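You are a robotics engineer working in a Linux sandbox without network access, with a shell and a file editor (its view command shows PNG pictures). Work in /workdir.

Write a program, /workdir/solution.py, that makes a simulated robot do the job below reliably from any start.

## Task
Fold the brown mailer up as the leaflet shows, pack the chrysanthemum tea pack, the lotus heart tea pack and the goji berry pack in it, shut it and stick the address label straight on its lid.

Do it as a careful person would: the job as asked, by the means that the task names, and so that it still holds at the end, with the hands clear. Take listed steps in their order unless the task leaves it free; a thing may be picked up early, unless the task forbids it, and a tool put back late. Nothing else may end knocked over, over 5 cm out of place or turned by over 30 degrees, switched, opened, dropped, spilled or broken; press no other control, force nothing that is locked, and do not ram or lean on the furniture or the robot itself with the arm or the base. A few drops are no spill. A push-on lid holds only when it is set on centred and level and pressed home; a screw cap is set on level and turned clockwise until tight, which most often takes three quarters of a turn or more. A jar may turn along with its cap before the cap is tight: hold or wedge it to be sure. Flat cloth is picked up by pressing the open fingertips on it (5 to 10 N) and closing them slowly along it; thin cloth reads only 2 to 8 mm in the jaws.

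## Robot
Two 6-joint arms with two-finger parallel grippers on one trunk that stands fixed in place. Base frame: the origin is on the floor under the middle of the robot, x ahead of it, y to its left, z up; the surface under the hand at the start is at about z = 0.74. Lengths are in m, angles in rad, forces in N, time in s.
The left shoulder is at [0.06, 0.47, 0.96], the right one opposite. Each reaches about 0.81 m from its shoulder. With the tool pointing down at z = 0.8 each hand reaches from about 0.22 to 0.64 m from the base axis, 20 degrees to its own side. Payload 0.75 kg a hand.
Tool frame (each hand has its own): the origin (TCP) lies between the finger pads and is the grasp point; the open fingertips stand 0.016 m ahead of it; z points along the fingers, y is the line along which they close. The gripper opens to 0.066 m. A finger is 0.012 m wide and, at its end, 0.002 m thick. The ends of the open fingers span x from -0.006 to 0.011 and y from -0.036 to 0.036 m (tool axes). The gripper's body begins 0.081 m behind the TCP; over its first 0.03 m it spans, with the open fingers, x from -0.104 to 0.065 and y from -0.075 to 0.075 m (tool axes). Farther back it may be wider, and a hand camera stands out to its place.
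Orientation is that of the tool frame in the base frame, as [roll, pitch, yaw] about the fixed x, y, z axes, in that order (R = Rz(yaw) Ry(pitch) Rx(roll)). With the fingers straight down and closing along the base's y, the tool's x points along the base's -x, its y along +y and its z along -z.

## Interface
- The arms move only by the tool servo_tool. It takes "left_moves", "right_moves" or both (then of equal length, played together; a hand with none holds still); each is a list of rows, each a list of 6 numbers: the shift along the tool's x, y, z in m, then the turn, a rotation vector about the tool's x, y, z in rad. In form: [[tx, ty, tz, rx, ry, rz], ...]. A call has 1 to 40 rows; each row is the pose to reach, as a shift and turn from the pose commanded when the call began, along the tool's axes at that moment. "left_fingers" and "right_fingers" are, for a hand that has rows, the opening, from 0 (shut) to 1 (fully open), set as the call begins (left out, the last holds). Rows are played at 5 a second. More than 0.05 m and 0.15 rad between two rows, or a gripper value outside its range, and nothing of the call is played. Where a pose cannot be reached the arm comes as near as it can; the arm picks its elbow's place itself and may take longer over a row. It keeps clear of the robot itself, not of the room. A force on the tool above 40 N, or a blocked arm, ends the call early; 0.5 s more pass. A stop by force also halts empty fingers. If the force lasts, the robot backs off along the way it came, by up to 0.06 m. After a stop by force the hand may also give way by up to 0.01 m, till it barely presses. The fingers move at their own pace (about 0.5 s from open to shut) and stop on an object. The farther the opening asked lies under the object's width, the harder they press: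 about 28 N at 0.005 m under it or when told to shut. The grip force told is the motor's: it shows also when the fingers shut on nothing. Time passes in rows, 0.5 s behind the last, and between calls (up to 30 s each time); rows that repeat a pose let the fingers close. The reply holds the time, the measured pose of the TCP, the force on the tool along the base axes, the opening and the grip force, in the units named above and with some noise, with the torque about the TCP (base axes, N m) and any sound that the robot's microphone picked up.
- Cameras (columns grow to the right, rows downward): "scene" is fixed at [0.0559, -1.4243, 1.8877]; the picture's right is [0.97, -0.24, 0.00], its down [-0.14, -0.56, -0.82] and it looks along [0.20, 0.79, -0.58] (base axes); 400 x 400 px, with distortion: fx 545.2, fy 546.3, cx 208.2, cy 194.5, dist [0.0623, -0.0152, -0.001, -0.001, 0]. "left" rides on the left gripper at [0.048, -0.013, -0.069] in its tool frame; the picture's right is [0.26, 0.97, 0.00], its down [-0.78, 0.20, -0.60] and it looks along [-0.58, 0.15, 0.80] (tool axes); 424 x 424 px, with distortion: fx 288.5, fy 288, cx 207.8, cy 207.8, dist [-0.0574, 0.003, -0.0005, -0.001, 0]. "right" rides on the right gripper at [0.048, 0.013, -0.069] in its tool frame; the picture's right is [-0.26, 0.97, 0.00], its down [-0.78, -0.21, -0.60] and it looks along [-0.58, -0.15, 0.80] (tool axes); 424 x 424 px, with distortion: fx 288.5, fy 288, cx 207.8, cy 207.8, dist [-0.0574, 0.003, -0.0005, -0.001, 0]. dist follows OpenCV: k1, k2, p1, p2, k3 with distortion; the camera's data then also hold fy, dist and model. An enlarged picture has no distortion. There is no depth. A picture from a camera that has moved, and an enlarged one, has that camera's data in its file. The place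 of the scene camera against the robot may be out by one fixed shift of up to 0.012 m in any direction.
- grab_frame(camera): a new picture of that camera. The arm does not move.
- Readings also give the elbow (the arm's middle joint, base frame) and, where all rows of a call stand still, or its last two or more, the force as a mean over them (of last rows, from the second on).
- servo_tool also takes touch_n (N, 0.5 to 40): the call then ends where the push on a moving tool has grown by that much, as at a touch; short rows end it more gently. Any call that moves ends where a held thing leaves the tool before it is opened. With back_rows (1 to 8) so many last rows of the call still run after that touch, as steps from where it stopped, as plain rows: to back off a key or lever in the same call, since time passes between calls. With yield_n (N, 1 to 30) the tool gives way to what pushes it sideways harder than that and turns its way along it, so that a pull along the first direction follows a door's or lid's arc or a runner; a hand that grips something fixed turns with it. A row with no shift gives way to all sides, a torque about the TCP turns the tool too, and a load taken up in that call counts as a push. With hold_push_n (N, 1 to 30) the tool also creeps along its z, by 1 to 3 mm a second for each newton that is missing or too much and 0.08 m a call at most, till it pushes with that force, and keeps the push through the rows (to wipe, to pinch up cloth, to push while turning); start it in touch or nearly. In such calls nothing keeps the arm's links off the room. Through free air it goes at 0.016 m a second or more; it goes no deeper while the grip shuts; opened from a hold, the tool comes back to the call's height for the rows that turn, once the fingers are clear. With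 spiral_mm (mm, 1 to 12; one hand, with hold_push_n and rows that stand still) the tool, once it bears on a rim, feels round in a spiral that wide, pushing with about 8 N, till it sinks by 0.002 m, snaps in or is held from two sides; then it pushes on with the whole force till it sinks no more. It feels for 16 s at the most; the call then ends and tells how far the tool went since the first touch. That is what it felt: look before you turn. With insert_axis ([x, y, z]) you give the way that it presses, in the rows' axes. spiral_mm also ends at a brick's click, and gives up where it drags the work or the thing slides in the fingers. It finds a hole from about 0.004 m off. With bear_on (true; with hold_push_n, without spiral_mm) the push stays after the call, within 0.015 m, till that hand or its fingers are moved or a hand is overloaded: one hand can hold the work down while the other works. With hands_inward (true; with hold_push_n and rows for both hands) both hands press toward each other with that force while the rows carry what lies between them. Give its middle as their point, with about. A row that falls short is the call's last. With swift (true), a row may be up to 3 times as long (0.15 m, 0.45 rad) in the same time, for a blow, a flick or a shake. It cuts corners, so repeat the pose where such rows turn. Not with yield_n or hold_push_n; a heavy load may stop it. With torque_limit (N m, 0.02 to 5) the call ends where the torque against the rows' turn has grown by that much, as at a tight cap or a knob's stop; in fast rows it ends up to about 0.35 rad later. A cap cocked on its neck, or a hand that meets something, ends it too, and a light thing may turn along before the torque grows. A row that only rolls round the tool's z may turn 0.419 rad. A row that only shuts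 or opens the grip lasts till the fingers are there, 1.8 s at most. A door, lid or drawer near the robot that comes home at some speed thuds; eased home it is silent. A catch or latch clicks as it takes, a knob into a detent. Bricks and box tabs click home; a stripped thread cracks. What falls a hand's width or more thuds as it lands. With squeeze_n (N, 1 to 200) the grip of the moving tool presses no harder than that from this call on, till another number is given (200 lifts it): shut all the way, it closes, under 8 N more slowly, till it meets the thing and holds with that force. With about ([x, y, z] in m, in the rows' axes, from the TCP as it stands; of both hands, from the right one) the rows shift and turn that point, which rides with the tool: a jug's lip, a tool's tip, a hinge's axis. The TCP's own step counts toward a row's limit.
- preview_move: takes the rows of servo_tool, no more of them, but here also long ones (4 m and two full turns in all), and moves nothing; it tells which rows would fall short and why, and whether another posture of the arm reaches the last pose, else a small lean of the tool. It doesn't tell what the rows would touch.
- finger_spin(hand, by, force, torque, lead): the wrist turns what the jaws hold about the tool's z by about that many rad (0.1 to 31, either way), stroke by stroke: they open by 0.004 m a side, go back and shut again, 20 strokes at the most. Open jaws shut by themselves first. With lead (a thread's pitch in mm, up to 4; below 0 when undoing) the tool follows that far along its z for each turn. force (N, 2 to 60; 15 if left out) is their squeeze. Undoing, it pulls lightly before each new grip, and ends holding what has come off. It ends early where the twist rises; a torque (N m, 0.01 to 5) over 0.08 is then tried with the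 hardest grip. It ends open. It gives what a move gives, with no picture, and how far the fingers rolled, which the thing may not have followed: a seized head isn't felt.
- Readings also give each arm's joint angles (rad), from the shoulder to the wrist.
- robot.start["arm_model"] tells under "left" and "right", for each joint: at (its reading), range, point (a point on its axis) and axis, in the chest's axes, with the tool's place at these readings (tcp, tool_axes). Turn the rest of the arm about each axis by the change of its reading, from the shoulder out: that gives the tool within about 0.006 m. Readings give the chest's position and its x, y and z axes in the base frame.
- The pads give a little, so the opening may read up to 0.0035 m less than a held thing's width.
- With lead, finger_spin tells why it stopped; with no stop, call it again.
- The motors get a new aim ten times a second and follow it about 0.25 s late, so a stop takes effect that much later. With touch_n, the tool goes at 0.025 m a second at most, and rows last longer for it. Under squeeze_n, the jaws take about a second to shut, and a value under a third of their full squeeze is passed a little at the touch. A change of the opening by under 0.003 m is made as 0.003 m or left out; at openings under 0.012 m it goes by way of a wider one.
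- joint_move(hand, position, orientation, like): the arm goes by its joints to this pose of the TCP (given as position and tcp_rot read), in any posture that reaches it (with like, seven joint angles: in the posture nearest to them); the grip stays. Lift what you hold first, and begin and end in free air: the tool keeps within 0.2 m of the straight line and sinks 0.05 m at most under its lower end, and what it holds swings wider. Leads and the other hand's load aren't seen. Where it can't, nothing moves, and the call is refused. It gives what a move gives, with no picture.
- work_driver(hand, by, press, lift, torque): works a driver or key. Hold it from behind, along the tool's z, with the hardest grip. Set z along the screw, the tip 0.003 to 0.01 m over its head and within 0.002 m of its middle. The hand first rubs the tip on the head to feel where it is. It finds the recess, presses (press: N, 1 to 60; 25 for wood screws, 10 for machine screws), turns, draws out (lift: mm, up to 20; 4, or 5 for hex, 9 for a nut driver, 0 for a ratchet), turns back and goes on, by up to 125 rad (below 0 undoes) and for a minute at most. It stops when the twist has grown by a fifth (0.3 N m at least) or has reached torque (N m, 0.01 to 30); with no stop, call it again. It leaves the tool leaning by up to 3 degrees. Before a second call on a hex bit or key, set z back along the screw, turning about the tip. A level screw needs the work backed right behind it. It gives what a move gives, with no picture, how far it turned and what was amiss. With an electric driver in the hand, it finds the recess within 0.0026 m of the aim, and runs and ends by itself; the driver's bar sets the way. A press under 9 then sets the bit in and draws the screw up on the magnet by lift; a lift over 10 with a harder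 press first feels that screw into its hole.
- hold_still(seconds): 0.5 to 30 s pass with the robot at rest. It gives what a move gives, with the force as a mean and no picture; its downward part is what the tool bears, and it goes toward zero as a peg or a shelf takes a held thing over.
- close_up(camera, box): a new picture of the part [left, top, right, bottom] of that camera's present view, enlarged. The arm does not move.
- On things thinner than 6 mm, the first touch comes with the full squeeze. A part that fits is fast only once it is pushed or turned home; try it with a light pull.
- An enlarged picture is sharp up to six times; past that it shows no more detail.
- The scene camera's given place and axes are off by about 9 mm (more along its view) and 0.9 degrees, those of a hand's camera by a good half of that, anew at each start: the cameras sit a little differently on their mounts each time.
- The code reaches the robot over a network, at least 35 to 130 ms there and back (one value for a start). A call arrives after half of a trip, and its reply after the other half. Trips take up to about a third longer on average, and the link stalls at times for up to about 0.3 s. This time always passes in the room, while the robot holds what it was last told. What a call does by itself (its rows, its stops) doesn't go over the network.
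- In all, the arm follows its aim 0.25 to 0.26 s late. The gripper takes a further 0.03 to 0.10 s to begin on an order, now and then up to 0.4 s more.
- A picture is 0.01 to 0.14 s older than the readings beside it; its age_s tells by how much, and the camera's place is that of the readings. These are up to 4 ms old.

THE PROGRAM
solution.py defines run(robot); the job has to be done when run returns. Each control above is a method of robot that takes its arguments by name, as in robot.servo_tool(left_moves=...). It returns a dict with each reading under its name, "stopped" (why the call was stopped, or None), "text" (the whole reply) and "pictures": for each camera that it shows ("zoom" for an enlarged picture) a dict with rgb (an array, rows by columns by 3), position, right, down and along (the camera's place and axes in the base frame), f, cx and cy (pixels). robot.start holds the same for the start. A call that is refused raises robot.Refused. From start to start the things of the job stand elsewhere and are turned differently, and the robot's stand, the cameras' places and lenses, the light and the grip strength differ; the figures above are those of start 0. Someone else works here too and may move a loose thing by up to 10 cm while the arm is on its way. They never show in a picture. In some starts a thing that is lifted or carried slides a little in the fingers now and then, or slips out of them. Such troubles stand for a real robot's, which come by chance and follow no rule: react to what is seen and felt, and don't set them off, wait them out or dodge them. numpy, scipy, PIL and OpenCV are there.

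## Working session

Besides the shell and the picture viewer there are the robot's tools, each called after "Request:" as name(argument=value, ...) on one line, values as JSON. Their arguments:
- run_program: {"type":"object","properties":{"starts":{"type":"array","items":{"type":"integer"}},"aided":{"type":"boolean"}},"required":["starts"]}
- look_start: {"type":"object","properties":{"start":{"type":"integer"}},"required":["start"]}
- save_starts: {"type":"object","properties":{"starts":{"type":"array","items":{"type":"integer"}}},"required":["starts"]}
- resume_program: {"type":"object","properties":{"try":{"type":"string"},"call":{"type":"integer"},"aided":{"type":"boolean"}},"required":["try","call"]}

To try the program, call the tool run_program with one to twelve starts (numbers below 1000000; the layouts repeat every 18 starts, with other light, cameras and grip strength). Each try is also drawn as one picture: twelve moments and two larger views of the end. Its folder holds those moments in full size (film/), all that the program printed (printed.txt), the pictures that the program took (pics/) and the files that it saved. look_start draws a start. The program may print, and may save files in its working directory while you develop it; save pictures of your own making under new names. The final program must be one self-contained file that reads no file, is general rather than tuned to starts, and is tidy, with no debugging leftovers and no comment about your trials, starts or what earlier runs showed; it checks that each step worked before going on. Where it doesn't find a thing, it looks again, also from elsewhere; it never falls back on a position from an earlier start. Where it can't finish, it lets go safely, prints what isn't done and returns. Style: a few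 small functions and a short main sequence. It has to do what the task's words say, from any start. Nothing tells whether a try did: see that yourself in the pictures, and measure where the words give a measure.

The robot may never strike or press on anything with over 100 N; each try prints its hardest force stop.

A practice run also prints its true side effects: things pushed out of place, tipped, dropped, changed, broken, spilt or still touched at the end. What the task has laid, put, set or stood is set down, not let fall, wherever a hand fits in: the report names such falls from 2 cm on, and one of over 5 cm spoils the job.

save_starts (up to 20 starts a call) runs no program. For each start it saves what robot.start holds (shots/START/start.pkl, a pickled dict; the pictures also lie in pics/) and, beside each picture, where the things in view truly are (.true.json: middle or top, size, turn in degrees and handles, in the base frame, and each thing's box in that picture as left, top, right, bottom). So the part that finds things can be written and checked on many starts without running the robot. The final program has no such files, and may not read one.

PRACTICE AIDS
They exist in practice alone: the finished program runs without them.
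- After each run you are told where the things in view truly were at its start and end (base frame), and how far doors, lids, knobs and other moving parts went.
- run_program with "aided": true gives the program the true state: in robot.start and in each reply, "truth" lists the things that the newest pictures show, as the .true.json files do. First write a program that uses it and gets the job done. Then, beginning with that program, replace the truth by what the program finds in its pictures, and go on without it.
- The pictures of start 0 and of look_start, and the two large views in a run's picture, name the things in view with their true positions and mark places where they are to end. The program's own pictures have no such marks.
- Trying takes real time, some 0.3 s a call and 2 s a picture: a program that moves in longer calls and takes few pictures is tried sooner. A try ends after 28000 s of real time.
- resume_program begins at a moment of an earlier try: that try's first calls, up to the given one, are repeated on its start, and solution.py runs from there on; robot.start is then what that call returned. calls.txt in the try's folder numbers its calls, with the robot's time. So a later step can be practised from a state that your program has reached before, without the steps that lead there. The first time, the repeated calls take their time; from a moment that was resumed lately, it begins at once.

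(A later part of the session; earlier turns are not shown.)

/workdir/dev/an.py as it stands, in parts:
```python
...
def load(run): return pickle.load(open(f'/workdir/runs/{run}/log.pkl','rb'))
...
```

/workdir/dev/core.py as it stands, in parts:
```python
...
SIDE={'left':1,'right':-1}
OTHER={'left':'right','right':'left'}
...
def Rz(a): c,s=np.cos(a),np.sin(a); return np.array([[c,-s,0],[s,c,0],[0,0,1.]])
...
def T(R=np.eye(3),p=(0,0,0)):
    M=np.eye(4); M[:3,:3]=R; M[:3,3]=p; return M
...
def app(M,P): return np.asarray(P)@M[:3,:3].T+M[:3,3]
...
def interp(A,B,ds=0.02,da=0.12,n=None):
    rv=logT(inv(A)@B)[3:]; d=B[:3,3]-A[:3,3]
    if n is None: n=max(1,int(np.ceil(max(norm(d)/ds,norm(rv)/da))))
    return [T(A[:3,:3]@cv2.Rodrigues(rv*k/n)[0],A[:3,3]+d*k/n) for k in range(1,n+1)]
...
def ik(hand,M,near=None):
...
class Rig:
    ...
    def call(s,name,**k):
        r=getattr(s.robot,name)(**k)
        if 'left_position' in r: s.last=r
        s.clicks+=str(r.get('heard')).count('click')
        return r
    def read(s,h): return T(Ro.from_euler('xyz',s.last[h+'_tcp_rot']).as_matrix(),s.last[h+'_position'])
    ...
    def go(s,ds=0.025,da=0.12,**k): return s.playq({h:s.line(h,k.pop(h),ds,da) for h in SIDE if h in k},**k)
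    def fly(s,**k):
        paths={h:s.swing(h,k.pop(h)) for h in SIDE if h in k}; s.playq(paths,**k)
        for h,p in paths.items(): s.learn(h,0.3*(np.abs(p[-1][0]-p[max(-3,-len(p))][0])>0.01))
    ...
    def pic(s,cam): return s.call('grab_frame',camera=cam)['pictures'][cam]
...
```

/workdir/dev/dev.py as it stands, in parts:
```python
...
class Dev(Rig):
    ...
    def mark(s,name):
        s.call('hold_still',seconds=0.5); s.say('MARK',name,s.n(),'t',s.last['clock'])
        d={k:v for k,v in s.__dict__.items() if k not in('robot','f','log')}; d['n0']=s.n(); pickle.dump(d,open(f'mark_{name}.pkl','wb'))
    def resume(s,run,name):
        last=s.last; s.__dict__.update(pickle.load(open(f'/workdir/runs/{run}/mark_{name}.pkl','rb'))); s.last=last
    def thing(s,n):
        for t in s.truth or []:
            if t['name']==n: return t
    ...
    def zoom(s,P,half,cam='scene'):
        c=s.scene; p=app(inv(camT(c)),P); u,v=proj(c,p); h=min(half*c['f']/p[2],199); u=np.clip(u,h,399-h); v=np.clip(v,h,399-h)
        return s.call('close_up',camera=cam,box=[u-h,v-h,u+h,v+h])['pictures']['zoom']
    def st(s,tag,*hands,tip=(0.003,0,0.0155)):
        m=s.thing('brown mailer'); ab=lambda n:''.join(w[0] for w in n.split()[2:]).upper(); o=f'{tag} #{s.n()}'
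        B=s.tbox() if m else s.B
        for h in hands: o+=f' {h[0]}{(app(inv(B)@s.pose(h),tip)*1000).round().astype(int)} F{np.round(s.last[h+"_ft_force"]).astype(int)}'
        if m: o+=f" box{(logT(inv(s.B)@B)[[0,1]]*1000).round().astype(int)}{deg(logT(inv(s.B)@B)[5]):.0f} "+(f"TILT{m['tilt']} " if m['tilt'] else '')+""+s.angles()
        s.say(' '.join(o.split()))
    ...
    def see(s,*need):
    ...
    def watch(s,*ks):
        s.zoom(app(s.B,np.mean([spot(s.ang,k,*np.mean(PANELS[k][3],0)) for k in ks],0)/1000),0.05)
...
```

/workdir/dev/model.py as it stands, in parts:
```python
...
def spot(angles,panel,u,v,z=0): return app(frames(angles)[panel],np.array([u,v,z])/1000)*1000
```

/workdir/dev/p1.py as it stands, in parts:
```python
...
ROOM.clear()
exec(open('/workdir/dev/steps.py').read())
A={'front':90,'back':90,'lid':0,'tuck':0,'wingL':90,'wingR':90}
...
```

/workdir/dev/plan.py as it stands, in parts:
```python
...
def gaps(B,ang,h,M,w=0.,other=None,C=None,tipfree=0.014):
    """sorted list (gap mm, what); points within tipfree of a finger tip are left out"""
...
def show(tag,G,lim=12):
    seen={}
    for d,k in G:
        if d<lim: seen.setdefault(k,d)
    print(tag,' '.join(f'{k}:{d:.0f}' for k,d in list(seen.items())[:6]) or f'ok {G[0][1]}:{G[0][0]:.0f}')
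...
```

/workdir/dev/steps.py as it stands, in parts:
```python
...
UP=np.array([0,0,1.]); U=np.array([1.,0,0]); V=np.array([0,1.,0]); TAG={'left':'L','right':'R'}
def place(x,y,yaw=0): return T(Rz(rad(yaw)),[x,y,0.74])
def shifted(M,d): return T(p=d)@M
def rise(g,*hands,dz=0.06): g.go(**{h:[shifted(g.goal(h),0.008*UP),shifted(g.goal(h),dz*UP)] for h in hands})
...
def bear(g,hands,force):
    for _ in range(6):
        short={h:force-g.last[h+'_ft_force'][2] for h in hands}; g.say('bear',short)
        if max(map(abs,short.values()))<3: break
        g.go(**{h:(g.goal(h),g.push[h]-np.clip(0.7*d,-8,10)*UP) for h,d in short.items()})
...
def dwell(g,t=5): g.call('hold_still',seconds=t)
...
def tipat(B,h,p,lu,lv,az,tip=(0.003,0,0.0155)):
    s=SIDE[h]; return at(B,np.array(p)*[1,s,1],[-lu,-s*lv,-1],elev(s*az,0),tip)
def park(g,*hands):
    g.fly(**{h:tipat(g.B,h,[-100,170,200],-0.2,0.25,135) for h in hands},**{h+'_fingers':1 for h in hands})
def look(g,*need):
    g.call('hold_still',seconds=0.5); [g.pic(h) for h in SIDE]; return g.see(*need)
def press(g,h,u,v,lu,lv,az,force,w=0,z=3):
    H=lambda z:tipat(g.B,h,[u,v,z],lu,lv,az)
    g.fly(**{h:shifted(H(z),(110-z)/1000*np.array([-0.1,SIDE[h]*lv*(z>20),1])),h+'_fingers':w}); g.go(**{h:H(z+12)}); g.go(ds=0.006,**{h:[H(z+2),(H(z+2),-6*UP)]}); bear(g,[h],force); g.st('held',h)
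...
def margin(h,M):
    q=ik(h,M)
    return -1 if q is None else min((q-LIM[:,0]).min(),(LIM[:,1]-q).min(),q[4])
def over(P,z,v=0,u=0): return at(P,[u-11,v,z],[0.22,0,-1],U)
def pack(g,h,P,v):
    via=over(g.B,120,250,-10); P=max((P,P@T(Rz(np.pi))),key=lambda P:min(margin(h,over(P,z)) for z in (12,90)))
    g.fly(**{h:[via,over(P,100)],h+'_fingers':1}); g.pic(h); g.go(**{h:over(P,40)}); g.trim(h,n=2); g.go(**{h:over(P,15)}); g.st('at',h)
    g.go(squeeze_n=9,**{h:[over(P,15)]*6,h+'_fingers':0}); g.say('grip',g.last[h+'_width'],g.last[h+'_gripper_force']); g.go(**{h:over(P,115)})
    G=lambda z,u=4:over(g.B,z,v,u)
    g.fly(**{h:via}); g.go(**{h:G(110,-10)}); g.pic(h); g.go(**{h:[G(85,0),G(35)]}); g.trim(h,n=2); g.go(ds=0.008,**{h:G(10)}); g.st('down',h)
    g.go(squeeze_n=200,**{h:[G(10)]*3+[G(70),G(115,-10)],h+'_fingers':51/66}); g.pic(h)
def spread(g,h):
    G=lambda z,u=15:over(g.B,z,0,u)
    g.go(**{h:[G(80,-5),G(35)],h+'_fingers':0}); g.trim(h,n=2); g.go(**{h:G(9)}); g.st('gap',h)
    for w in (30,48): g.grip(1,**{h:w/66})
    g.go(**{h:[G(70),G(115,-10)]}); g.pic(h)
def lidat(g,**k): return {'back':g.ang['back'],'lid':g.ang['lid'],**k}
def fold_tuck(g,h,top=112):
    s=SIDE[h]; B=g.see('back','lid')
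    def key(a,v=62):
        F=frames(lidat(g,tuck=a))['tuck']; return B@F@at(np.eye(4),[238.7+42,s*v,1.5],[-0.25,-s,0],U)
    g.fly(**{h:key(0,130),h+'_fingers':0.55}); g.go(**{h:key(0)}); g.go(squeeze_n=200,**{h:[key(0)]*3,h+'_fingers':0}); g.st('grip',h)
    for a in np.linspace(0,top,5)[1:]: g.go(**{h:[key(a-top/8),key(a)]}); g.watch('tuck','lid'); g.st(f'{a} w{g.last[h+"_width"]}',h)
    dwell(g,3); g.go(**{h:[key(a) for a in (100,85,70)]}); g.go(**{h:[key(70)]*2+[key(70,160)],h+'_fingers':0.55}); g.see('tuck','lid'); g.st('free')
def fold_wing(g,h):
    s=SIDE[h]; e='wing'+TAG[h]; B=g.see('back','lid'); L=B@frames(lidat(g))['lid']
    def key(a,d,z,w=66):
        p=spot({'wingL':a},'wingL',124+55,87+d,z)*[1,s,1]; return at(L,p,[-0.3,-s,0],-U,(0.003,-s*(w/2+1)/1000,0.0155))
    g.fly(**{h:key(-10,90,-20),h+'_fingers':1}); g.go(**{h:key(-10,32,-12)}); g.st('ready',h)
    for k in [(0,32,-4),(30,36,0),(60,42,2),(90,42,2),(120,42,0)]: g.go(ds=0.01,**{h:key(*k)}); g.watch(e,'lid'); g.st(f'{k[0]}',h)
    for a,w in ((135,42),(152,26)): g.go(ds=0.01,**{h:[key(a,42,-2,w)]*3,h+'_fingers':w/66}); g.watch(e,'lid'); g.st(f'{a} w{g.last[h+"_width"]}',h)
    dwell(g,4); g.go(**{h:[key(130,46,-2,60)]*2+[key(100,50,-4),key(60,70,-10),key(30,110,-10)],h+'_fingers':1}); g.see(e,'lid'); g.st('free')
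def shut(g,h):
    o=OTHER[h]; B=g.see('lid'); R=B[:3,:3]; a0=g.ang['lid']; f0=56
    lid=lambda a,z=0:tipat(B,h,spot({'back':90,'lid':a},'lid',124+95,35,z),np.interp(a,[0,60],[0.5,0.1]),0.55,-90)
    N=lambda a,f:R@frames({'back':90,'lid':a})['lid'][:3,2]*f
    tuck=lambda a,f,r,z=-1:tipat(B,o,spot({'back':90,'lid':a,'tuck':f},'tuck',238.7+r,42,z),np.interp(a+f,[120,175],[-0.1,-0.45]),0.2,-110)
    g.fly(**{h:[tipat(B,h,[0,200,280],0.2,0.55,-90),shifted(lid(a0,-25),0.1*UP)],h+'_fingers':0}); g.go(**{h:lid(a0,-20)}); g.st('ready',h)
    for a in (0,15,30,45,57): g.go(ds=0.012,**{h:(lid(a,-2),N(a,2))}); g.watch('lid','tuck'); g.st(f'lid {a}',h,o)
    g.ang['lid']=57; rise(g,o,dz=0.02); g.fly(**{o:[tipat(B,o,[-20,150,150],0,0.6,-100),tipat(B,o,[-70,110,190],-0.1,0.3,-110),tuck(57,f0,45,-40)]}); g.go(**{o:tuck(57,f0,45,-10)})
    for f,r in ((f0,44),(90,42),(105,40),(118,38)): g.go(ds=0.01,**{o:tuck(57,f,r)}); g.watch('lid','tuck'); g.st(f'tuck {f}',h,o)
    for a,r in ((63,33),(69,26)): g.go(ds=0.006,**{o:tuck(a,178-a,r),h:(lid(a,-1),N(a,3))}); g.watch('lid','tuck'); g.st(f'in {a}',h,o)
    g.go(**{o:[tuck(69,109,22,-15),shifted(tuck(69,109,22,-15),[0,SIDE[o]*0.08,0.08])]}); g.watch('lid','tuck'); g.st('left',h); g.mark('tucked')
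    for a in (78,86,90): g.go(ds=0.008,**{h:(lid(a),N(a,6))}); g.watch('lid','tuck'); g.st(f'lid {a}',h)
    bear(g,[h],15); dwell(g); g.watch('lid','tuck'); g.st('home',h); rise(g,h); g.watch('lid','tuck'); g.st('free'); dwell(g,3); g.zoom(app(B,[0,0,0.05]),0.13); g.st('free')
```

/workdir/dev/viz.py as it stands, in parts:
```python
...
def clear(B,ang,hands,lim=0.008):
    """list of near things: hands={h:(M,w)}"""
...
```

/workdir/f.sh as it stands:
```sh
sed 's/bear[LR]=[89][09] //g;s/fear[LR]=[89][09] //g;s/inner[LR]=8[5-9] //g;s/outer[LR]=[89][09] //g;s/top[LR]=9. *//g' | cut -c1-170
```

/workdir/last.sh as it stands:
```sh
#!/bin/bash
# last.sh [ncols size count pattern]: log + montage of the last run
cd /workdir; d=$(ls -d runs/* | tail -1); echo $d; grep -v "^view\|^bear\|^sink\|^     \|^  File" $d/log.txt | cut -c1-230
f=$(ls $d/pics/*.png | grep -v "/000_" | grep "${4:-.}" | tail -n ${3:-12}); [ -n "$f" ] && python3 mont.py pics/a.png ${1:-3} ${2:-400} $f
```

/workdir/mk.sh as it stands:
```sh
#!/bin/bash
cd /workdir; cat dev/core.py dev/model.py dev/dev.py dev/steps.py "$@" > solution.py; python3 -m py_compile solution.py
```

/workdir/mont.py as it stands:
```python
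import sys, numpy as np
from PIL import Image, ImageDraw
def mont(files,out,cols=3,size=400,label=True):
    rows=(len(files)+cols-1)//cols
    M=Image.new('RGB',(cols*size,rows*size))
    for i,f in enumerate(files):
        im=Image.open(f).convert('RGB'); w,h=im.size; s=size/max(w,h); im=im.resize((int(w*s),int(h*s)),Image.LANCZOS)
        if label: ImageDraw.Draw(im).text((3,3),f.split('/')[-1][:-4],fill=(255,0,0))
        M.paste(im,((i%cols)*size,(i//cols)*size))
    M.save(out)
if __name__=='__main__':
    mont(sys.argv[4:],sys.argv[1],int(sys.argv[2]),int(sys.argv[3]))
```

```bash
cd /workdir; ./last.sh 6 260 18 "zoom" | ./f.sh | sed 's/back=[89][09] //;s/front=[89][09] //;s/box\[ *-*[01]  *-*[01]\]-*[01] //' | cut -c1-130 | tail -80
```

```text
runs/057_start3
top #413 r[ 1 -91 68] F[ 1 1 19] 
held #420 r[-15 -9 4] F[ 0 0 20] 
FLY? 421 {'l.fing-wingL': -3}
ready #423 l[114 117 120] F[-5 3 2] wingL=-3
0 #425 l[102 120 121] F[ 6 -2 -5] lid=3 wingL=2
30 #427 l[ 82 119 121] F[ 7 -2 -5] back=91 lid=5 wingL=17
60 #429 l[ 66 112 120] F[ 7 1 -5] back=91 lid=8 wingL=42
90 #431 l[ 58 90 121] F[-4 6 2] back=91 lid=5 wingL=93
120 #433 l[ 59 70 121] F[-4 6 2] back=91 wingL=127
135 w0.0419 #435 l[ 51 61 121] F[0 2 0] lid=-2 wingL=134
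152 w0.026 #437 l[ 52 52 121] F[-4 5 2] lid=-2 wingL=150
free #440 lid=-6 wingL=87
held #450 l[-14 8 3] F[-1 -1 20] 
FLY? 451 {'r.fing-wingR': -2}
ready #453 r[ 117 -117 120] F[ 6 0 -4] wingR=-8
0 #455 r[ 105 -120 120] F[ 7 0 -3] lid=2 wingR=-2
30 #457 r[ 81 -119 120] F[ 6 1 -4] back=91 lid=4 wingR=16
60 #459 r[ 64 -112 119] F[ 8 -1 -5] back=91 lid=8 wingR=42
90 #461 r[ 55 -89 120] F[-2 -4 -1] back=91 lid=2 wingR=92
120 #463 r[ 58 -70 119] F[-4 -5 3] back=91 wingR=125
135 w0.0418 #465 r[ 51 -61 121] F[ 4 1 -4] lid=-3 wingR=133
152 w0.0259 #467 r[ 52 -53 119] F[-5 -5 2] lid=-2 wingR=148
free #470 wingR=86
MARK wings 474 t 612.5
{'name': 'chrysanthemum tea pack', 'centre': [0.521, 0.203, 0.756], 'size': [0.09, 0.045, 0.017], 'yaw': -4.0, 'tilt': 0, 'foot_to
at #481 l[191 235 17] F[ 1 -2 2] back=87 lid=2 wingL=87 wingR=86
grip 0.0441 7.8
STOP stopped in row 5 (left hand): the held thing left the tool; the commanded pose is now the measured one
down #490 l[-18 104 20] F[-3 8 10] box[ 10 -136]-1 wingL=87 wingR=86
{'name': 'lotus heart tea pack', 'centre': [0.532, 0.29, 0.756], 'size': [0.09, 0.045, 0.017], 'yaw': -11.0, 'tilt': 0, 'foot_top_
at #501 l[206 459 14] F[ 2 -1 2] box[ 10 -136]-1 wingL=87 wingR=86
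grip 0.0442 5.5
down #508 l[-19 169 8] F[ 0 -1 1] box[ 10 -136]-1 wingL=87 wingR=86
gap #514 l[ -6 138 5] F[-1 2 2] box[ 10 -136]0 wingL=87 wingR=86
{'name': 'goji berry pack', 'centre': [0.543, 0.378, 0.756], 'size': [0.09, 0.045, 0.017], 'yaw': -5.0, 'tilt': 0, 'foot_top_z': [
at #525 l[261 554 15] F[ 2 -1 1] box[ 15 -162]4 wingL=87 wingR=86
grip 0.0 15.9
down #533 l[-10 165 7] F[-2 2 2] box[ 15 -162]4 wingL=87 wingR=86
MARK packed 542 t 720.0
FLY? 542 {'r.fing-wingR': -8}
held #546 r[ 11 -94 70] F[-3 -1 20] wingL=87 wingR=86
grip #550 l[ 61 64 218] F[-5 7 2] wingL=87 wingR=86
28.0 w0.002 #552 l[ 39 62 217] F[ 3 -4 -2] TILT1 lid=2 tuck=24 wingL=87 wingR=86
56.0 w0.002 #554 l[ 23 61 205] F[0 2 4] TILT1 lid=2 tuck=52 wingL=87 wingR=86
84.0 w0.0019 #556 l[ 16 62 187] F[0 4 5] TILT1 lid=2 tuck=81 wingL=87 wingR=86
112.0 w0.0019 #558 l[ 4 61 170] F[-9 16 9] box[ 8 -1]-4 TILT1 lid=11 outerL=91 tuck=99 wingL=87 wingR=86
unseen {'tuck'}
free #566 back=91 wingL=87 wingR=86
MARK open 567 t 750.9
Traceback (most recent call last):
<run_path>.Unreachable: left [[ 0.23 -0.9  -0.38  0.45]
 [-0.89 -0.03 -0.46 -0.15]
 [ 0.4   0.44 -0.8   1.01]
 [ 0.    0.    0.    1.  ]] None
```

```bash
cd /workdir; python3 - <<'E'
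import pickle
L=pickle.load(open('runs/057_start3/log.pkl','rb'))
for i,(n,k,r) in enumerate(L):
    if 514<=i+405<=526:
        t=[t['centre'] for t in r.get('truth',[]) if 'goji' in t['name']]; print(i+405,n,r['state']['left_position'],t)
s=open('/workdir/dev/steps.py').read()
s=s.replace("via=over(g.B,120,250,-10)","via=over(g.B,105,230,-55)").replace("g.go(**{h:G(110,-10)}); g.pic(h); g.go(**{h:[G(85,0),G(35)]})","g.go(**{h:G(100,-55)}); g.pic(h); g.go(**{h:[G(85,0),G(35)]})")
s=s.replace("[238.7+42,s*v,1.5],[-0.25,-s,0]","[238.7+46,s*v,1.5],[-0.3,-s,0]").replace("def fold_tuck(g,h,top=112)","def fold_tuck(g,h,top=100)").replace("for a in (100,85,70)","for a in (85,70)")
s=s.replace("[tipat(B,h,[0,200,280],0.2,0.55,-90),shifted(lid(a0,-25),0.1*UP)]","[tipat(B,h,[60,180,220],0.2,0.55,-90),shifted(lid(a0,-30),[0,SIDE[h]*0.1,0.02])]")
s=s.replace("g.fly(**{h:[via,over(P,100)],h+'_fingers':1}); g.pic(h); g.go(","""g.fly(**{h:[via,over(P,100)],h+'_fingers':1})
    for _ in range(2):
        g.pic(h); t=g.thing(name); P=g.fix@place(*t['centre'][:2],t['yaw']); P=max((P,P@T(Rz(np.pi))),key=lambda P:min(margin(h,over(P,z)) for z in (12,90))); g.fly(**{h:over(P,80)})
    g.go(""").replace("def pack(g,h,P,v):","def pack(g,h,P,v,name):")
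open('/workdir/dev/steps.py','w').write(s)
E
cat > dev/e.py <<'E'
def main(g):
    g.resume('057_start3','wings'); import sys; sys.path.insert(0,'/workdir/dev'); import plan; plan.ROOM.clear(); g.see()
    for v,(n,x,y,a) in zip((-31,31,0),(('chrysanthemum tea pack',.521,.203,-4),('lotus heart tea pack',.532,.29,-11),('goji berry pack',.543,.378,-5))):
        pack(g,'left',g.fix@place(x,y,a),v,n)
        if v>0: spread(g,'left')
        g.go(left=[over(g.B,115,0,-20),over(g.B,105,230,-20)])
    park(g,'left'); look(g); g.mark('packed')
    press(g,'right',10,95,0,0.9,-90,18,z=68); fold_tuck(g,'left'); g.ang['tuck']=55; g.mark('open')
    shut(g,'left'); park(g,*SIDE); look(g); g.mark('shut')
E
./mk.sh dev/e.py
```

```text
514 servo_tool [0.3215, -0.0316, 0.7595] [[0.543, 0.378, 0.756]]
515 servo_tool [0.3214, -0.0332, 0.759] [[0.543, 0.378, 0.756]]
516 servo_tool [0.3211, -0.0329, 0.7584] [[0.543, 0.378, 0.756]]
517 servo_tool [0.296, -0.0345, 0.8676] [[0.543, 0.378, 0.756]]
518 grab_frame [0.296, -0.0345, 0.8676] [[0.543, 0.378, 0.756]]
519 servo_tool [0.2897, 0.2135, 0.8741] [[0.543, 0.378, 0.756]]
520 servo_tool [0.2898, 0.2147, 0.8698] [[0.543, 0.378, 0.756]]
521 close_up [0.2898, 0.2147, 0.8698] [[0.543, 0.378, 0.756]]
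522 servo_tool [0.5554, 0.3793, 0.8533] [[0.543, 0.378, 0.756]]
523 grab_frame [0.5554, 0.3793, 0.8533] [[0.543, 0.378, 0.756]]
524 servo_tool [0.5559, 0.3802, 0.7944] [[0.538, 0.317, 0.756]]
525 servo_tool [0.5559, 0.3805, 0.7694] [[0.538, 0.314, 0.756]]
526 servo_tool [0.5534, 0.3809, 0.7654] [[0.538, 0.314, 0.756]]
```

Request:
resume_program(try="057_start3", call=474, aided=true)

```text
start 3: the program ran to its end; ended at 792 s after 138 calls; force stops 0; side effects: none; picture: runs/058_start3/film.png
truly, at the start (base frame, m): brown mailer middle [0.328, -0.001, 0.741], turned -94.0 degrees; chrysanthemum tea pack middle [0.521, 0.203, 0.756], turned -4.0 degrees; brown mailer inside top [0.332, -0.001, 0.743], turned -94.0 degrees; lotus heart tea pack middle [0.532, 0.29, 0.756], turned -11.0 degrees; goji berry pack middle [0.543, 0.378, 0.756], turned -5.0 degrees; address label middle [0.382, -0.39, 0.815], turned -79.0 degrees; brown mailer left inner wall middle [0.34, 0.201, 0.742], turned to -0.0 degrees (shut 90.0, open 0.0); brown mailer left wall top middle [0.338, 0.165, 0.742], turned to -0.0 degrees (shut 90.0, open 0.0); brown mailer left outer wall middle [0.336, 0.13, 0.741], turned to 0.0 degrees (shut 90.0, open 0.0); brown mailer right front ear middle [0.23, -0.117, 0.741], turned to -0.0 degrees (shut 90.0, open 0.0); brown mailer right outer wall middle [0.32, -0.132, 0.741], turned to 0.0 degrees (shut 90.0, open 0.0); brown mailer front wall middle [0.237, 0.005, 0.741], turned to 0.0 degrees (shut 90.0, open 0.0); brown mailer right wall top middle [0.318, -0.168, 0.741], turned to -0.0 degrees (shut 90.0, open 0.0); brown mailer left back ear middle [0.425, 0.114, 0.741], turned to 0.0 degrees (shut 90.0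, open 0.0); brown mailer left front ear middle [0.245, 0.125, 0.741], turned to -0.0 degrees (shut 90.0, open 0.0); brown mailer right inner wall middle [0.316, -0.203, 0.741], turned to -0.0 degrees (shut 90.0, open 0.0)
truly, at the end (base frame, m): brown mailer middle [0.339, -0.021, 0.741], turned -67.0 degrees; chrysanthemum tea pack middle [0.369, -0.068, 0.751], turned 27.0 degrees; brown mailer inside top [0.343, -0.019, 0.743], turned -67.0 degrees; lotus heart tea pack middle [0.323, 0.038, 0.751], turned -161.0 degrees; goji berry pack middle [0.538, 0.314, 0.756], turned 3.0 degrees; address label middle [0.382, -0.39, 0.815], turned -79.0 degrees; brown mailer left lid wing middle [0.3, 0.058, 0.819], turned to 88.3 degrees (shut 90.0, open 0.0); brown mailer left wall top middle [0.301, 0.066, 0.806], turned to 92.3 degrees (shut 90.0, open 0.0); brown mailer tuck flap middle [0.278, -0.047, 0.865], turned to 43.5 degrees (shut 90.0, open 0.0); brown mailer left outer wall middle [0.3, 0.069, 0.774], turned to 89.6 degrees (shut 90.0, open 0.0); brown mailer left inner wall middle [0.303, 0.063, 0.774], turned to 87.1 degrees (shut 90.0, open 0.0); brown mailer left back ear middle [0.331, 0.079, 0.772], turned to 89.5 degrees (shut 90.0, open 0.0); brown mailer right lid wing middle [0.37, -0.103, 0.819], turned to 88.3 degrees (shut 90.0, open 0.0); brown mailer lid middle [0.348, -0.017, 0.838], turned to 55.2 degrees (shut 90.0, open 0.0); brown mailer right wall top middle [0.377, -0.108, 0.806], turned to 93.6 degrees (shut 90.0, open 0.0); brown mailer right front ear middle [0.347, -0.121, 0.772], turned to 89.5 degrees (shut 90.0, open 0.0)
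truly, parts that move: brown mailer left inner wall turns from 90 (shut) to 0 (open) degrees: -0 at the start, -0 to 87.1 on the way, 87.1 at the end; brown mailer left wall top turns from 90 (shut) to 0 (open) degrees: -0 at the start, -0 to 92.4 on the way, 92.3 at the end; brown mailer left outer wall turns from 90 (shut) to 0 (open) degrees: 0 at the start, 0 to 89.6 on the way, 89.6 at the end; brown mailer right front ear turns from 90 (shut) to 0 (open) degrees: -0 at the start, -0 to 89.5 on the way, 89.5 at the end; brown mailer right outer wall turns from 90 (shut) to 0 (open) degrees: 0 at the start, 0 to 90.4 on the way, 89.6 at the end; brown mailer front wall turns from 90 (shut) to 0 (open) degrees: 0 at the start, 0 to 91.2 on the way, 90.8 at the end; brown mailer right wall top turns from 90 (shut) to 0 (open) degrees: -0 at the start, -0 to 94.9 on the way, 93.6 at the end; brown mailer left back ear turns from 90 (shut) to 0 (open) degrees: 0 at the start, 0 to 89.5 on the way, 89.5 at the end
```

```bash
cd /workdir; ./last.sh 6 260 18 "zoom" | ./f.sh | sed 's/back=[89][09] //;s/front=[89][09] //;s/box\[ *-*[01]  *-*[01]\]-*[01] //;s/wing[LR]=8[5-9] *//g' | cut -c1-130 | tail -80
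```

```text
runs/058_start3
at #482 l[192 236 15] F[ 1 -1 2] lid=-7 
grip 0.044 7.6
down #490 l[ -8 -30 9] F[ 1 -1 2] 
at #501 l[224 319 15] F[-1 0 2] 
grip 0.0441 6.5
down #508 l[-6 33 9] F[ 1 -1 1] 
gap #512 l[ 7 0 11] F[ 1 -2 1] 
at #524 l[238 409 15] F[1 0 1] 
grip 0.0 0.0
down #532 l[-7 0 8] F[ 0 -1 2] 
MARK packed 541 t 716.8
held #546 r[ 11 -93 71] F[ 0 -1 17] 
grip #550 l[ 65 65 223] F[-5 5 2] 
25.0 w0.0019 #552 l[ 43 64 222] F[ 2 -3 -2] lid=2 tuck=20 
50.0 w0.002 #554 l[ 27 62 211] F[-1 1 5] lid=2 outerL=91 tuck=45 
75.0 w0.0019 #556 l[ 19 63 195] F[1 4 6] TILT1 tuck=72 
100.0 w0.0018 #558 l[ 16 64 176] F[-4 8 7] TILT1 lid=2 tuck=98 
free #562 tuck=55 
MARK open 563 t 746.0
ready #566 l[ 78 37 158] F[-9 8 -2] tuck=55 
lid 0 #568 l[ 59 34 158] F[10 -8 0] r[ 10 -94 71] F[ 0 -1 17] lid=2 tuck=55 
lid 15 #570 l[ 38 35 156] F[ 9 -7 0] r[ 11 -94 71] F[-1 -2 18] back=91 lid=14 tuck=55 
lid 30 #572 l[ 28 35 150] F[ 7 -6 0] r[ 11 -94 71] F[ 0 0 15] box[-9 -1]5 back=91 lid=21 tuck=55 
lid 45 #574 l[ 9 36 137] F[ 7 -5 0] r[ 11 -94 71] F[-1 -1 17] box[-9 -1]5 back=91 lid=36 tuck=55 
lid 57 #576 l[ -5 36 122] F[ 6 -6 1] r[ 11 -94 71] F[-1 -1 17] box[-9 -1]5 back=91 lid=50 tuck=55 
tuck 56 #581 l[ -2 36 122] F[ 4 -3 -1] r[-71 -33 117] F[0 2 4] box[-13 -1]7 back=91 lid=49 tuck=76 
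tuck 90 #583 l[-15 36 122] F[ 2 -3 -1] r[-73 -31 97] F[0 1 4] box[2 3]11 back=91 lid=55 tuck=82 
tuck 105 #585 l[-23 36 122] F[ 3 -4 -1] r[-74 -30 92] F[0 1 3] box[11 6]14 lid=56 tuck=82 
tuck 118 #587 l[-28 35 122] F[ 3 -3 -1] r[-78 -29 91] F[0 0 3] box[18 12]20 back=91 lid=58 tuck=78 
in 63 #589 l[-32 35 114] F[ 4 -4 0] r[-83 -28 85] F[0 2 3] box[18 15]22 back=91 lid=63 tuck=68 
in 69 #591 l[-37 36 100] F[ 3 -2 4] r[-87 -29 82] F[1 1 2] box[17 17]22 back=91 lid=72 tuck=55 
left #593 l[-38 38 97] F[-1 1 3] box[17 17]22 back=91 lid=73 tuck=55 
MARK tucked 594 t 771.4
lid 78 #596 l[-40 39 81] F[ 2 -2 5] box[16 17]22 back=91 lid=83 tuck=55 
lid 86 #598 l[-41 39 74] F[ 1 3 11] box[16 16]22 back=91 front=91 lid=87 tuck=45 
lid 90 #600 l[-40 38 73] F[ 0 4 17] box[16 14]22 back=91 front=91 lid=87 tuck=41 
home #602 l[-40 38 73] F[ 0 3 18] box[16 14]22 back=91 front=91 lid=87 tuck=34 
free #604 box[14 15]22 back=91 front=91 lid=60 tuck=43 
free #606 box[14 15]22 back=91 front=91 lid=59 tuck=43 
MARK shut 612 t 792.0
```

```bash
cd /workdir; cat > dev/p1.py <<'E'
from plan import *
ROOM.clear()
exec(open('/workdir/dev/steps.py').read())
A={'front':90,'back':90,'lid':0,'tuck':61,'wingL':90,'wingR':90}
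for t in 'LR': A.update({'fear'+t:90,'bear'+t:90,'outer'+t:90,'top'+t:92,'inner'+t:87})
for B in (place(.325,-.034),place(.325,0.1)):
 for lu,lv,az,ru,rv,raz in ((0.3,0.7,-90,-0.4,0.3,-110),(0.35,0.7,-70,-0.45,0.15,-110),(0.35,0.7,-90,-0.4,0.25,-80)):
  lid=lambda a:tipat(B,'left',spot({'back':90,'lid':a},'lid',124+95,10,-2),lu,lv,az)
  tuck=lambda a,f,r:tipat(B,'right',spot({'back':90,'lid':a,'tuck':f},'tuck',238.7+r,8,-2),np.interp(a+f,[120,175],[-0.2,ru]),rv,raz)
  print(lu,lv,az,ru,rv,raz,ik('left',lid(57)))
  for a,f,r in ((57,55,44),(57,118,38),(68,110,26)):
    ang={**A,'lid':a,'tuck':f}; M=tuck(a,f,r); show(f'  R {a} {f} {ik("right",M)}',gaps(B,ang,'right',M,0,(lid(a),0)),15)
E
cd dev; python3 p1.py
```

```text
0.3 0.7 -90 -0.4 0.3 -110 [0.9  0.58 1.5  0.77 0.88 2.1 ]
  R 57 55 [ 1.19  0.3   1.87 -0.12  0.63  2.47] fing-tuck:6 cam-OTHER.rail:12
  R 57 118 [ 1.19  0.38  1.89 -0.49  0.52  2.77] fing-tuck:-3 fing-OTHER.fing:6 rail-OTHER.cam:9 rail-OTHER.rail:12 rail-OTHER.fing:14
  R 68 110 [ 1.21  0.39  1.91 -0.52  0.5   2.82] fing-lid:-4 fing-tuck:4 fing-OTHER.fing:5 rail-OTHER.cam:6 cam-OTHER.rail:10 rail-OTHER.rail:15
0.35 0.7 -70 -0.45 0.15 -110 [0.89 0.6  1.47 0.78 0.93 2.48]
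  R 57 55 [ 1.22  0.36  1.75 -0.18  0.83  2.54] rail-OTHER.rail:-12 fing-tuck:6 cam-OTHER.rail:10 rail-OTHER.fing:14
  R 57 118 [ 1.24  0.43  1.79 -0.55  0.72  2.85] rail-OTHER.rail:-9 rail-OTHER.fing:-1 fing-tuck:-1 fing-OTHER.fing:6 moto-OTHER.rail:10
  R 68 110 [ 1.26  0.44  1.81 -0.56  0.7   2.89] rail-OTHER.rail:-10 fing-tuck:-2 rail-OTHER.fing:1 fing-OTHER.fing:6 moto-OTHER.rail:7 cam-OTHER.rail:11
0.35 0.7 -90 -0.4 0.25 -80 [0.89 0.6  1.47 0.78 0.93 2.12]
  R 57 55 [ 1.2   0.32  1.84 -0.14  0.69  3.02] REACH:-50 cam-OTHER.rail:1 fing-tuck:6
  R 57 118 [ 1.21  0.39  1.86 -0.49  0.58 -3.01] REACH:-50 fing-tuck:0 cam-OTHER.fing:2 fing-OTHER.fing:4 cam-OTHER.rail:8 rail-OTHER.cam:10
  R 68 110 [ 1.23  0.4   1.88 -0.51  0.57 -2.97] fing-lid:-1 cam-OTHER.fing:1 cam-OTHER.rail:2 fing-OTHER.fing:4 fing-tuck:7 rail-OTHER.cam:8
0.3 0.7 -90 -0.4 0.3 -110 [0.67 0.32 1.95 0.86 0.88 1.76]
  R 57 55 [ 1.29  0.68  1.22 -0.13  0.91  2.54] fing-tuck:6 cam-OTHER.rail:12
  R 57 118 [ 1.29  0.74  1.23 -0.38  0.82  2.69] fing-tuck:-3 fing-OTHER.fing:6 rail-OTHER.cam:9 rail-OTHER.rail:12 rail-OTHER.fing:14
  R 68 110 [ 1.3   0.74  1.25 -0.39  0.81  2.72] fing-lid:-4 fing-tuck:4 fing-OTHER.fing:5 rail-OTHER.cam:6 cam-OTHER.rail:10 rail-OTHER.rail:15
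0.35 0.7 -70 -0.45 0.15 -110 [0.67 0.34 1.93 0.86 0.93 2.15]
  R 57 55 [ 1.3   0.79  1.   -0.16  1.16  2.57] rail-OTHER.rail:-12 fing-tuck:6 cam-OTHER.rail:10 rail-OTHER.fing:14
  R 57 118 [ 1.32  0.83  1.06 -0.43  1.05  2.72] rail-OTHER.rail:-9 rail-OTHER.fing:-1 fing-tuck:-1 fing-OTHER.fing:6 moto-OTHER.rail:10
  R 68 110 [ 1.34  0.83  1.08 -0.44  1.03  2.75] rail-OTHER.rail:-10 fing-tuck:-2 rail-OTHER.fing:1 fing-OTHER.fing:6 moto-OTHER.rail:7 cam-OTHER.rail:11
0.35 0.7 -90 -0.4 0.25 -80 [0.66 0.35 1.92 0.86 0.93 1.78]
  R 57 55 [ 1.29  0.71  1.16 -0.14  0.99  3.08] REACH:-50 cam-OTHER.rail:1 fing-tuck:6
  R 57 118 [ 1.3   0.77  1.18 -0.38  0.9  -3.1 ] REACH:-50 fing-tuck:0 cam-OTHER.fing:2 fing-OTHER.fing:4 cam-OTHER.rail:8 rail-OTHER.cam:10
  R 68 110 [ 1.31  0.77  1.2  -0.39  0.88 -3.07] REACH:-50 fing-lid:-1 cam-OTHER.fing:1 cam-OTHER.rail:2 fing-OTHER.fing:4 fing-tuck:7
```

```bash
cd /workdir; python3 - <<'E'
s=open('/workdir/dev/steps.py').read()
s=s.replace("124+95,35,z),np.interp(a,[0,60],[0.5,0.1]),0.55,-90)","124+95,10,z),np.interp(a,[0,60],[0.5,0.3]),0.7,-90)").replace("238.7+r,42,z),np.interp(a+f,[120,175],[-0.1,-0.45]),0.2,-110)","238.7+r,8,z),np.interp(a+f,[120,175],[-0.2,-0.4]),0.3,-110)")
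s=s.replace("((135,42),(152,26))","((135,42),(157,22))")
open('/workdir/dev/steps.py','w').write(s)
E
cat > dev/e.py <<'E'
def main(g):
    g.resume('058_start3','open'); import sys; sys.path.insert(0,'/workdir/dev'); import plan; plan.ROOM.clear(); bear(g,['right'],24)
    shut(g,'left'); park(g,*SIDE); look(g); g.mark('shut')
E
./mk.sh dev/e.py
```

```text
(no output)
```

Request:
resume_program(try="058_start3", call=563, aided=true)

```text
start 3: the program ran to its end; ended at 795 s after 53 calls; force stops 0; side effects: none; picture: runs/059_start3/film.png
truly, at the start (base frame, m): brown mailer middle [0.328, -0.001, 0.741], turned -94.0 degrees; chrysanthemum tea pack middle [0.521, 0.203, 0.756], turned -4.0 degrees; brown mailer inside top [0.332, -0.001, 0.743], turned -94.0 degrees; lotus heart tea pack middle [0.532, 0.29, 0.756], turned -11.0 degrees; goji berry pack middle [0.543, 0.378, 0.756], turned -5.0 degrees; address label middle [0.382, -0.39, 0.815], turned -79.0 degrees; brown mailer left inner wall middle [0.34, 0.201, 0.742], turned to -0.0 degrees (shut 90.0, open 0.0); brown mailer left wall top middle [0.338, 0.165, 0.742], turned to -0.0 degrees (shut 90.0, open 0.0); brown mailer left outer wall middle [0.336, 0.13, 0.741], turned to 0.0 degrees (shut 90.0, open 0.0); brown mailer right front ear middle [0.23, -0.117, 0.741], turned to -0.0 degrees (shut 90.0, open 0.0); brown mailer right outer wall middle [0.32, -0.132, 0.741], turned to 0.0 degrees (shut 90.0, open 0.0); brown mailer front wall middle [0.237, 0.005, 0.741], turned to 0.0 degrees (shut 90.0, open 0.0); brown mailer right wall top middle [0.318, -0.168, 0.741], turned to -0.0 degrees (shut 90.0, open 0.0); brown mailer left back ear middle [0.425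, 0.114, 0.741], turned to 0.0 degrees (shut 90.0, open 0.0); brown mailer left front ear middle [0.245, 0.125, 0.741], turned to -0.0 degrees (shut 90.0, open 0.0); brown mailer right inner wall middle [0.316, -0.203, 0.741], turned to -0.0 degrees (shut 90.0, open 0.0)
truly, at the end (base frame, m): brown mailer middle [0.36, -0.024, 0.741], turned -80.0 degrees; chrysanthemum tea pack middle [0.377, -0.077, 0.751], turned 13.0 degrees; brown mailer inside top [0.364, -0.023, 0.743], turned -80.0 degrees; lotus heart tea pack middle [0.355, 0.037, 0.751], turned -174.0 degrees; goji berry pack middle [0.538, 0.314, 0.756], turned 3.0 degrees; address label middle [0.382, -0.39, 0.815], turned -79.0 degrees; brown mailer left lid wing middle [0.342, 0.062, 0.82], turned to 88.3 degrees (shut 90.0, open 0.0); brown mailer left wall top middle [0.344, 0.07, 0.806], turned to 92.2 degrees (shut 90.0, open 0.0); brown mailer tuck flap middle [0.296, -0.035, 0.865], turned to 48.1 degrees (shut 90.0, open 0.0); brown mailer right lid wing middle [0.371, -0.111, 0.819], turned to 88.3 degrees (shut 90.0, open 0.0); brown mailer left outer wall middle [0.343, 0.073, 0.774], turned to 89.6 degrees (shut 90.0, open 0.0); brown mailer left inner wall middle [0.344, 0.066, 0.774], turned to 87.1 degrees (shut 90.0, open 0.0); brown mailer right wall top middle [0.376, -0.118, 0.806], turned to 93.5 degrees (shut 90.0, open 0.0); brown mailer lid middle [0.37, -0.022, 0.839], turned to 54.7 degrees (shut 90.0, open 0.0); brown mailer left back ear middle [0.375, 0.075, 0.772], turned to 89.5 degrees (shut 90.0, open 0.0); brown mailer right outer wall middle [0.377, -0.121, 0.774], turned to 89.6 degrees (shut 90.0, open 0.0)
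truly, parts that move: brown mailer left inner wall turns from 90 (shut) to 0 (open) degrees: -0 at the start, -0 to 87.1 on the way, 87.1 at the end; brown mailer left wall top turns from 90 (shut) to 0 (open) degrees: -0 at the start, -0 to 92.3 on the way, 92.2 at the end; brown mailer left outer wall turns from 90 (shut) to 0 (open) degrees: 0 at the start, 0 to 89.6 on the way, 89.6 at the end; brown mailer right front ear turns from 90 (shut) to 0 (open) degrees: -0 at the start, -0 to -0 on the way, -0 at the end; brown mailer right outer wall turns from 90 (shut) to 0 (open) degrees: 0 at the start, 0 to 90.4 on the way, 89.6 at the end; brown mailer front wall turns from 90 (shut) to 0 (open) degrees: 0 at the start, 0 to 91.2 on the way, 91 at the end; brown mailer right wall top turns from 90 (shut) to 0 (open) degrees: -0 at the start, -0 to 93.6 on the way, 93.5 at the end; brown mailer left back ear turns from 90 (shut) to 0 (open) degrees: 0 at the start, 0 to 89.5 on the way, 89.5 at the end
```

```bash
cd /workdir; ./last.sh 6 260 18 "zoom" | ./f.sh | sed 's/back=[89][019] //;s/front=[89][09] //;s/box\[ *-*[01]  *-*[01]\]-*[01] //;s/wing[LR]=8[5-9] *//g' | cut -c1-130 | tail -80
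```

```text
runs/059_start3
ready #569 l[ 78 12 157] F[-8 7 -1] tuck=55 
lid 0 #571 l[ 61 9 159] F[ 9 -7 -1] r[ 11 -94 71] F[ 1 -2 22] lid=2 tuck=55 
lid 15 #573 l[ 38 11 157] F[10 -8 -1] r[ 11 -94 71] F[ 0 -2 23] lid=13 tuck=55 
lid 30 #575 l[ 16 11 150] F[ 8 -6 0] r[ 11 -94 70] F[ 1 -3 19] lid=28 tuck=55 
lid 45 #577 l[ -4 11 137] F[ 7 -4 0] r[ 11 -94 70] F[ 0 -2 24] lid=43 tuck=55 
lid 57 #579 l[-16 10 122] F[ 7 -4 1] r[ 11 -94 70] F[ 0 -1 22] lid=55 tuck=55 
tuck 56 #584 l[-13 9 123] F[ 4 -4 -1] r[-75 -5 115] F[-1 1 3] box[-6 0]0 lid=53 tuck=67 
tuck 90 #586 l[-27 9 123] F[ 3 -4 0] r[-72 -4 97] F[0 1 3] box[8 2]3 lid=58 tuck=79 
tuck 105 #588 l[-36 9 123] F[ 4 -2 -1] r[-73 -4 93] F[-1 1 2] box[17 4]5 lid=60 tuck=80 
tuck 118 #590 l[-42 9 123] F[ 4 -3 -1] r[-73 -2 90] F[-3 -3 2] box[24 8]10 lid=61 tuck=79 
in 63 #592 l[-49 9 116] F[ 5 -3 2] r[-76 -3 86] F[0 2 3] box[26 9]10 lid=66 tuck=71 
in 69 #594 l[-58 10 101] F[ 0 -1 2] r[-81 -2 82] F[0 2 2] box[28 9]10 lid=72 tuck=59 
left #596 l[-59 10 100] F[ 0 -2 3] box[28 9]10 lid=72 tuck=59 
MARK tucked 597 t 773.9
lid 78 #599 l[-65 12 81] F[ 1 -1 3] box[28 11]10 lid=81 tuck=55 
lid 86 #601 l[-65 13 70] F[ 2 -1 6] box[28 11]10 lid=86 tuck=48 
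lid 90 #603 l[-66 13 69] F[-1 3 11] box[29 10]10 front=91 lid=87 tuck=46 
home #606 l[-66 13 68] F[-1 2 15] box[29 9]10 front=91 lid=87 tuck=43 
free #608 box[29 10]9 front=91 lid=56 tuck=47 
free #610 box[29 10]9 front=91 lid=56 tuck=47 
FLY? 610 {'l.fing-lid': 6}
MARK shut 616 t 795.3
```

```bash
cd /workdir; python3 - <<'E'
s=open('/workdir/dev/steps.py').read()
a=s.index('def shut(')
s=s[:a]+'''def shut(g,h):
    o=OTHER[h]; B=g.see('lid'); R=B[:3,:3]
    lid=lambda a,z=0:tipat(B,h,spot({'back':90,'lid':a},'lid',124+95,10,z),np.interp(a,[0,60],[0.5,0.1]),0.55,-90)
    g.fly(**{h:[tipat(B,h,[60,180,220],0.2,0.55,-90),shifted(lid(0,-30),[0,SIDE[h]*0.1,0.02])],h+'_fingers':0}); g.go(**{h:lid(0,-20)})
    g.go(ds=0.012,**{h:[lid(a,-1) for a in (0,15,30,45,57)]}); dwell(g,3); g.watch('lid','tuck'); g.st('lid',h,o)
    jaws=lambda u,z:tipat(B,h,[u+33,0,z],0,0.3,-90)
    g.go(**{h:[lid(40,-5),lid(25,-15),jaws(-20,190)]}); g.go(**{h:jaws(-54,185),h+'_fingers':1}); g.watch('lid','tuck'); g.st('above',h)
    for u,z in ((-56,150),(-61,120),(-55,102),(-42,95),(-44,85),(-49,78),(-70,78),(-95,74),(-97,67)): g.go(ds=0.008,**{h:jaws(u,z)}); g.watch('lid','tuck'); g.st(f'{u} {z}',h,o)
    bear(g,[h],15); dwell(g); g.watch('lid','tuck'); g.st('home',h); rise(g,h); g.watch('lid','tuck'); g.st('free'); dwell(g,3); rise(g,o); g.zoom(app(B,[0,0,0.05]),0.13); g.st('free')
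'''
open('/workdir/dev/steps.py','w').write(s)
E
./mk.sh dev/e.py
```

```text
(no output)
```

Request:
resume_program(try="058_start3", call=563, aided=true)

```text
start 3: the program ran to its end; ended at 795 s after 43 calls; force stops 0; side effects: none; picture: runs/060_start3/film.png
truly, at the start (base frame, m): brown mailer middle [0.328, -0.001, 0.741], turned -94.0 degrees; chrysanthemum tea pack middle [0.521, 0.203, 0.756], turned -4.0 degrees; brown mailer inside top [0.332, -0.001, 0.743], turned -94.0 degrees; lotus heart tea pack middle [0.532, 0.29, 0.756], turned -11.0 degrees; goji berry pack middle [0.543, 0.378, 0.756], turned -5.0 degrees; address label middle [0.382, -0.39, 0.815], turned -79.0 degrees; brown mailer left inner wall middle [0.34, 0.201, 0.742], turned to -0.0 degrees (shut 90.0, open 0.0); brown mailer left wall top middle [0.338, 0.165, 0.742], turned to -0.0 degrees (shut 90.0, open 0.0); brown mailer left outer wall middle [0.336, 0.13, 0.741], turned to 0.0 degrees (shut 90.0, open 0.0); brown mailer right front ear middle [0.23, -0.117, 0.741], turned to -0.0 degrees (shut 90.0, open 0.0); brown mailer right outer wall middle [0.32, -0.132, 0.741], turned to 0.0 degrees (shut 90.0, open 0.0); brown mailer front wall middle [0.237, 0.005, 0.741], turned to 0.0 degrees (shut 90.0, open 0.0); brown mailer right wall top middle [0.318, -0.168, 0.741], turned to -0.0 degrees (shut 90.0, open 0.0); brown mailer left back ear middle [0.425, 0.114, 0.741], turned to 0.0 degrees (shut 90.0, open 0.0); brown mailer left front ear middle [0.245, 0.125, 0.741], turned to -0.0 degrees (shut 90.0, open 0.0); brown mailer right inner wall middle [0.316, -0.203, 0.741], turned to -0.0 degrees (shut 90.0, open 0.0)
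truly, at the end (base frame, m): brown mailer middle [0.325, -0.036, 0.741], turned -90.0 degrees; goji berry pack middle [0.538, 0.314, 0.756], turned 3.0 degrees; address label middle [0.382, -0.39, 0.815], turned -79.0 degrees; brown mailer left wall top middle [0.325, 0.059, 0.806], turned to 92.1 degrees (shut 90.0, open 0.0); brown mailer right wall top middle [0.326, -0.131, 0.806], turned to 93.6 degrees (shut 90.0, open 0.0); brown mailer left lid wing middle [0.325, 0.051, 0.78], turned to 89.1 degrees (shut 90.0, open 0.0); brown mailer right lid wing middle [0.326, -0.124, 0.78], turned to 89.1 degrees (shut 90.0, open 0.0); brown mailer left outer wall middle [0.325, 0.062, 0.774], turned to 89.6 degrees (shut 90.0, open 0.0); brown mailer right outer wall middle [0.326, -0.135, 0.774], turned to 89.6 degrees (shut 90.0, open 0.0); brown mailer left inner wall middle [0.325, 0.055, 0.774], turned to 87.2 degrees (shut 90.0, open 0.0); brown mailer right inner wall middle [0.326, -0.128, 0.774], turned to 85.8 degrees (shut 90.0, open 0.0); brown mailer lid middle [0.325, -0.036, 0.804], turned to 91.1 degrees (shut 90.0, open 0.0); brown mailer front wall middle [0.266, -0.037, 0.774], turned to 89.2 degrees (shut 90.0, open 0.0); brown mailer back wall middle [0.383, -0.036, 0.774], turned to 91.1 degrees (shut 90.0, open 0.0); label feeder middle [0.422, -0.383, 0.777], turned -79.0 degrees; tea board middle [0.532, 0.29, 0.744], turned -7.0 degrees
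truly, parts that move: brown mailer left inner wall turns from 90 (shut) to 0 (open) degrees: -0 at the start, -0 to 87.2 on the way, 87.2 at the end; brown mailer left wall top turns from 90 (shut) to 0 (open) degrees: -0 at the start, -0 to 92.3 on the way, 92.1 at the end; brown mailer left outer wall turns from 90 (shut) to 0 (open) degrees: 0 at the start, 0 to 89.6 on the way, 89.6 at the end; brown mailer right front ear turns from 90 (shut) to 0 (open) degrees: -0 at the start, -0 to 90 on the way, 89.5 at the end; brown mailer right outer wall turns from 90 (shut) to 0 (open) degrees: 0 at the start, 0 to 90.4 on the way, 89.6 at the end; brown mailer front wall turns from 90 (shut) to 0 (open) degrees: 0 at the start, 0 to 89.7 on the way, 89.2 at the end; brown mailer right wall top turns from 90 (shut) to 0 (open) degrees: -0 at the start, -0 to 93.6 on the way, 93.6 at the end; brown mailer left back ear turns from 90 (shut) to 0 (open) degrees: 0 at the start, 0 to 0 on the way, 0 at the end
```

```bash
cd /workdir; ./last.sh 6 260 18 "zoom" | ./f.sh | sed 's/back=[89][019] //;s/front=[89][09] //;s/box\[ *-*[01]  *-*[01]\]-*[01] //;s/wing[LR]=8[5-9] *//g' | cut -c1-130 | tail -80
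```

```text
runs/060_start3
lid #570 l[-14 12 123] F[ 6 -5 0] r[ 11 -94 70] F[-1 -1 23] lid=54 tuck=55 
above #573 l[-19 0 183] F[ 5 -8 0] lid=30 tuck=55 
-56 150 #575 l[-25 -1 149] F[ 0 -1 3] r[ 11 -94 70] F[ 0 -2 22] lid=33 tuck=73 
-61 120 #577 l[-30 -2 121] F[ 0 -1 5] r[ 11 -94 70] F[ 0 -2 23] lid=46 tuck=80 
-55 102 #579 l[-29 -3 105] F[-3 0 7] r[ 11 -94 70] F[ 0 -1 22] lid=57 tuck=82 
-42 95 #581 l[-17 -4 96] F[-8 8 3] r[ 11 -94 70] F[ 1 -1 21] back=88 lid=61 tuck=103 
-44 85 #583 l[-15 -5 92] F[-3 2 9] r[ 11 -94 70] F[ 1 -1 22] back=87 lid=63 tuck=106 
-49 78 #585 l[-16 -5 88] F[-3 2 11] r[ 11 -94 70] F[ 0 -1 23] back=87 lid=69 tuck=106 
-70 78 #587 l[-29 0 84] F[ 6 -8 1] r[ 11 -94 70] F[-1 -3 25] lid=73 tuck=102 
-95 74 #589 l[-58 0 76] F[ 5 -7 2] r[ 11 -94 70] F[ 0 -3 22] lid=84 tuck=95 
-97 67 #591 l[-61 0 68] F[1 3 4] r[ 11 -94 70] F[ 1 -4 22] lid=89 tuck=90 
home #595 l[-61 1 65] F[ 2 -2 17] lid=91 tuck=88 
free #597 lid=91 tuck=88 
free #600 lid=91 tuck=88 
FLY? 600 {'l.rail-tuck': 4, 'l.fing-tuck': 5, 'r.fing-wingR': -4}
MARK shut 606 t 794.6
```

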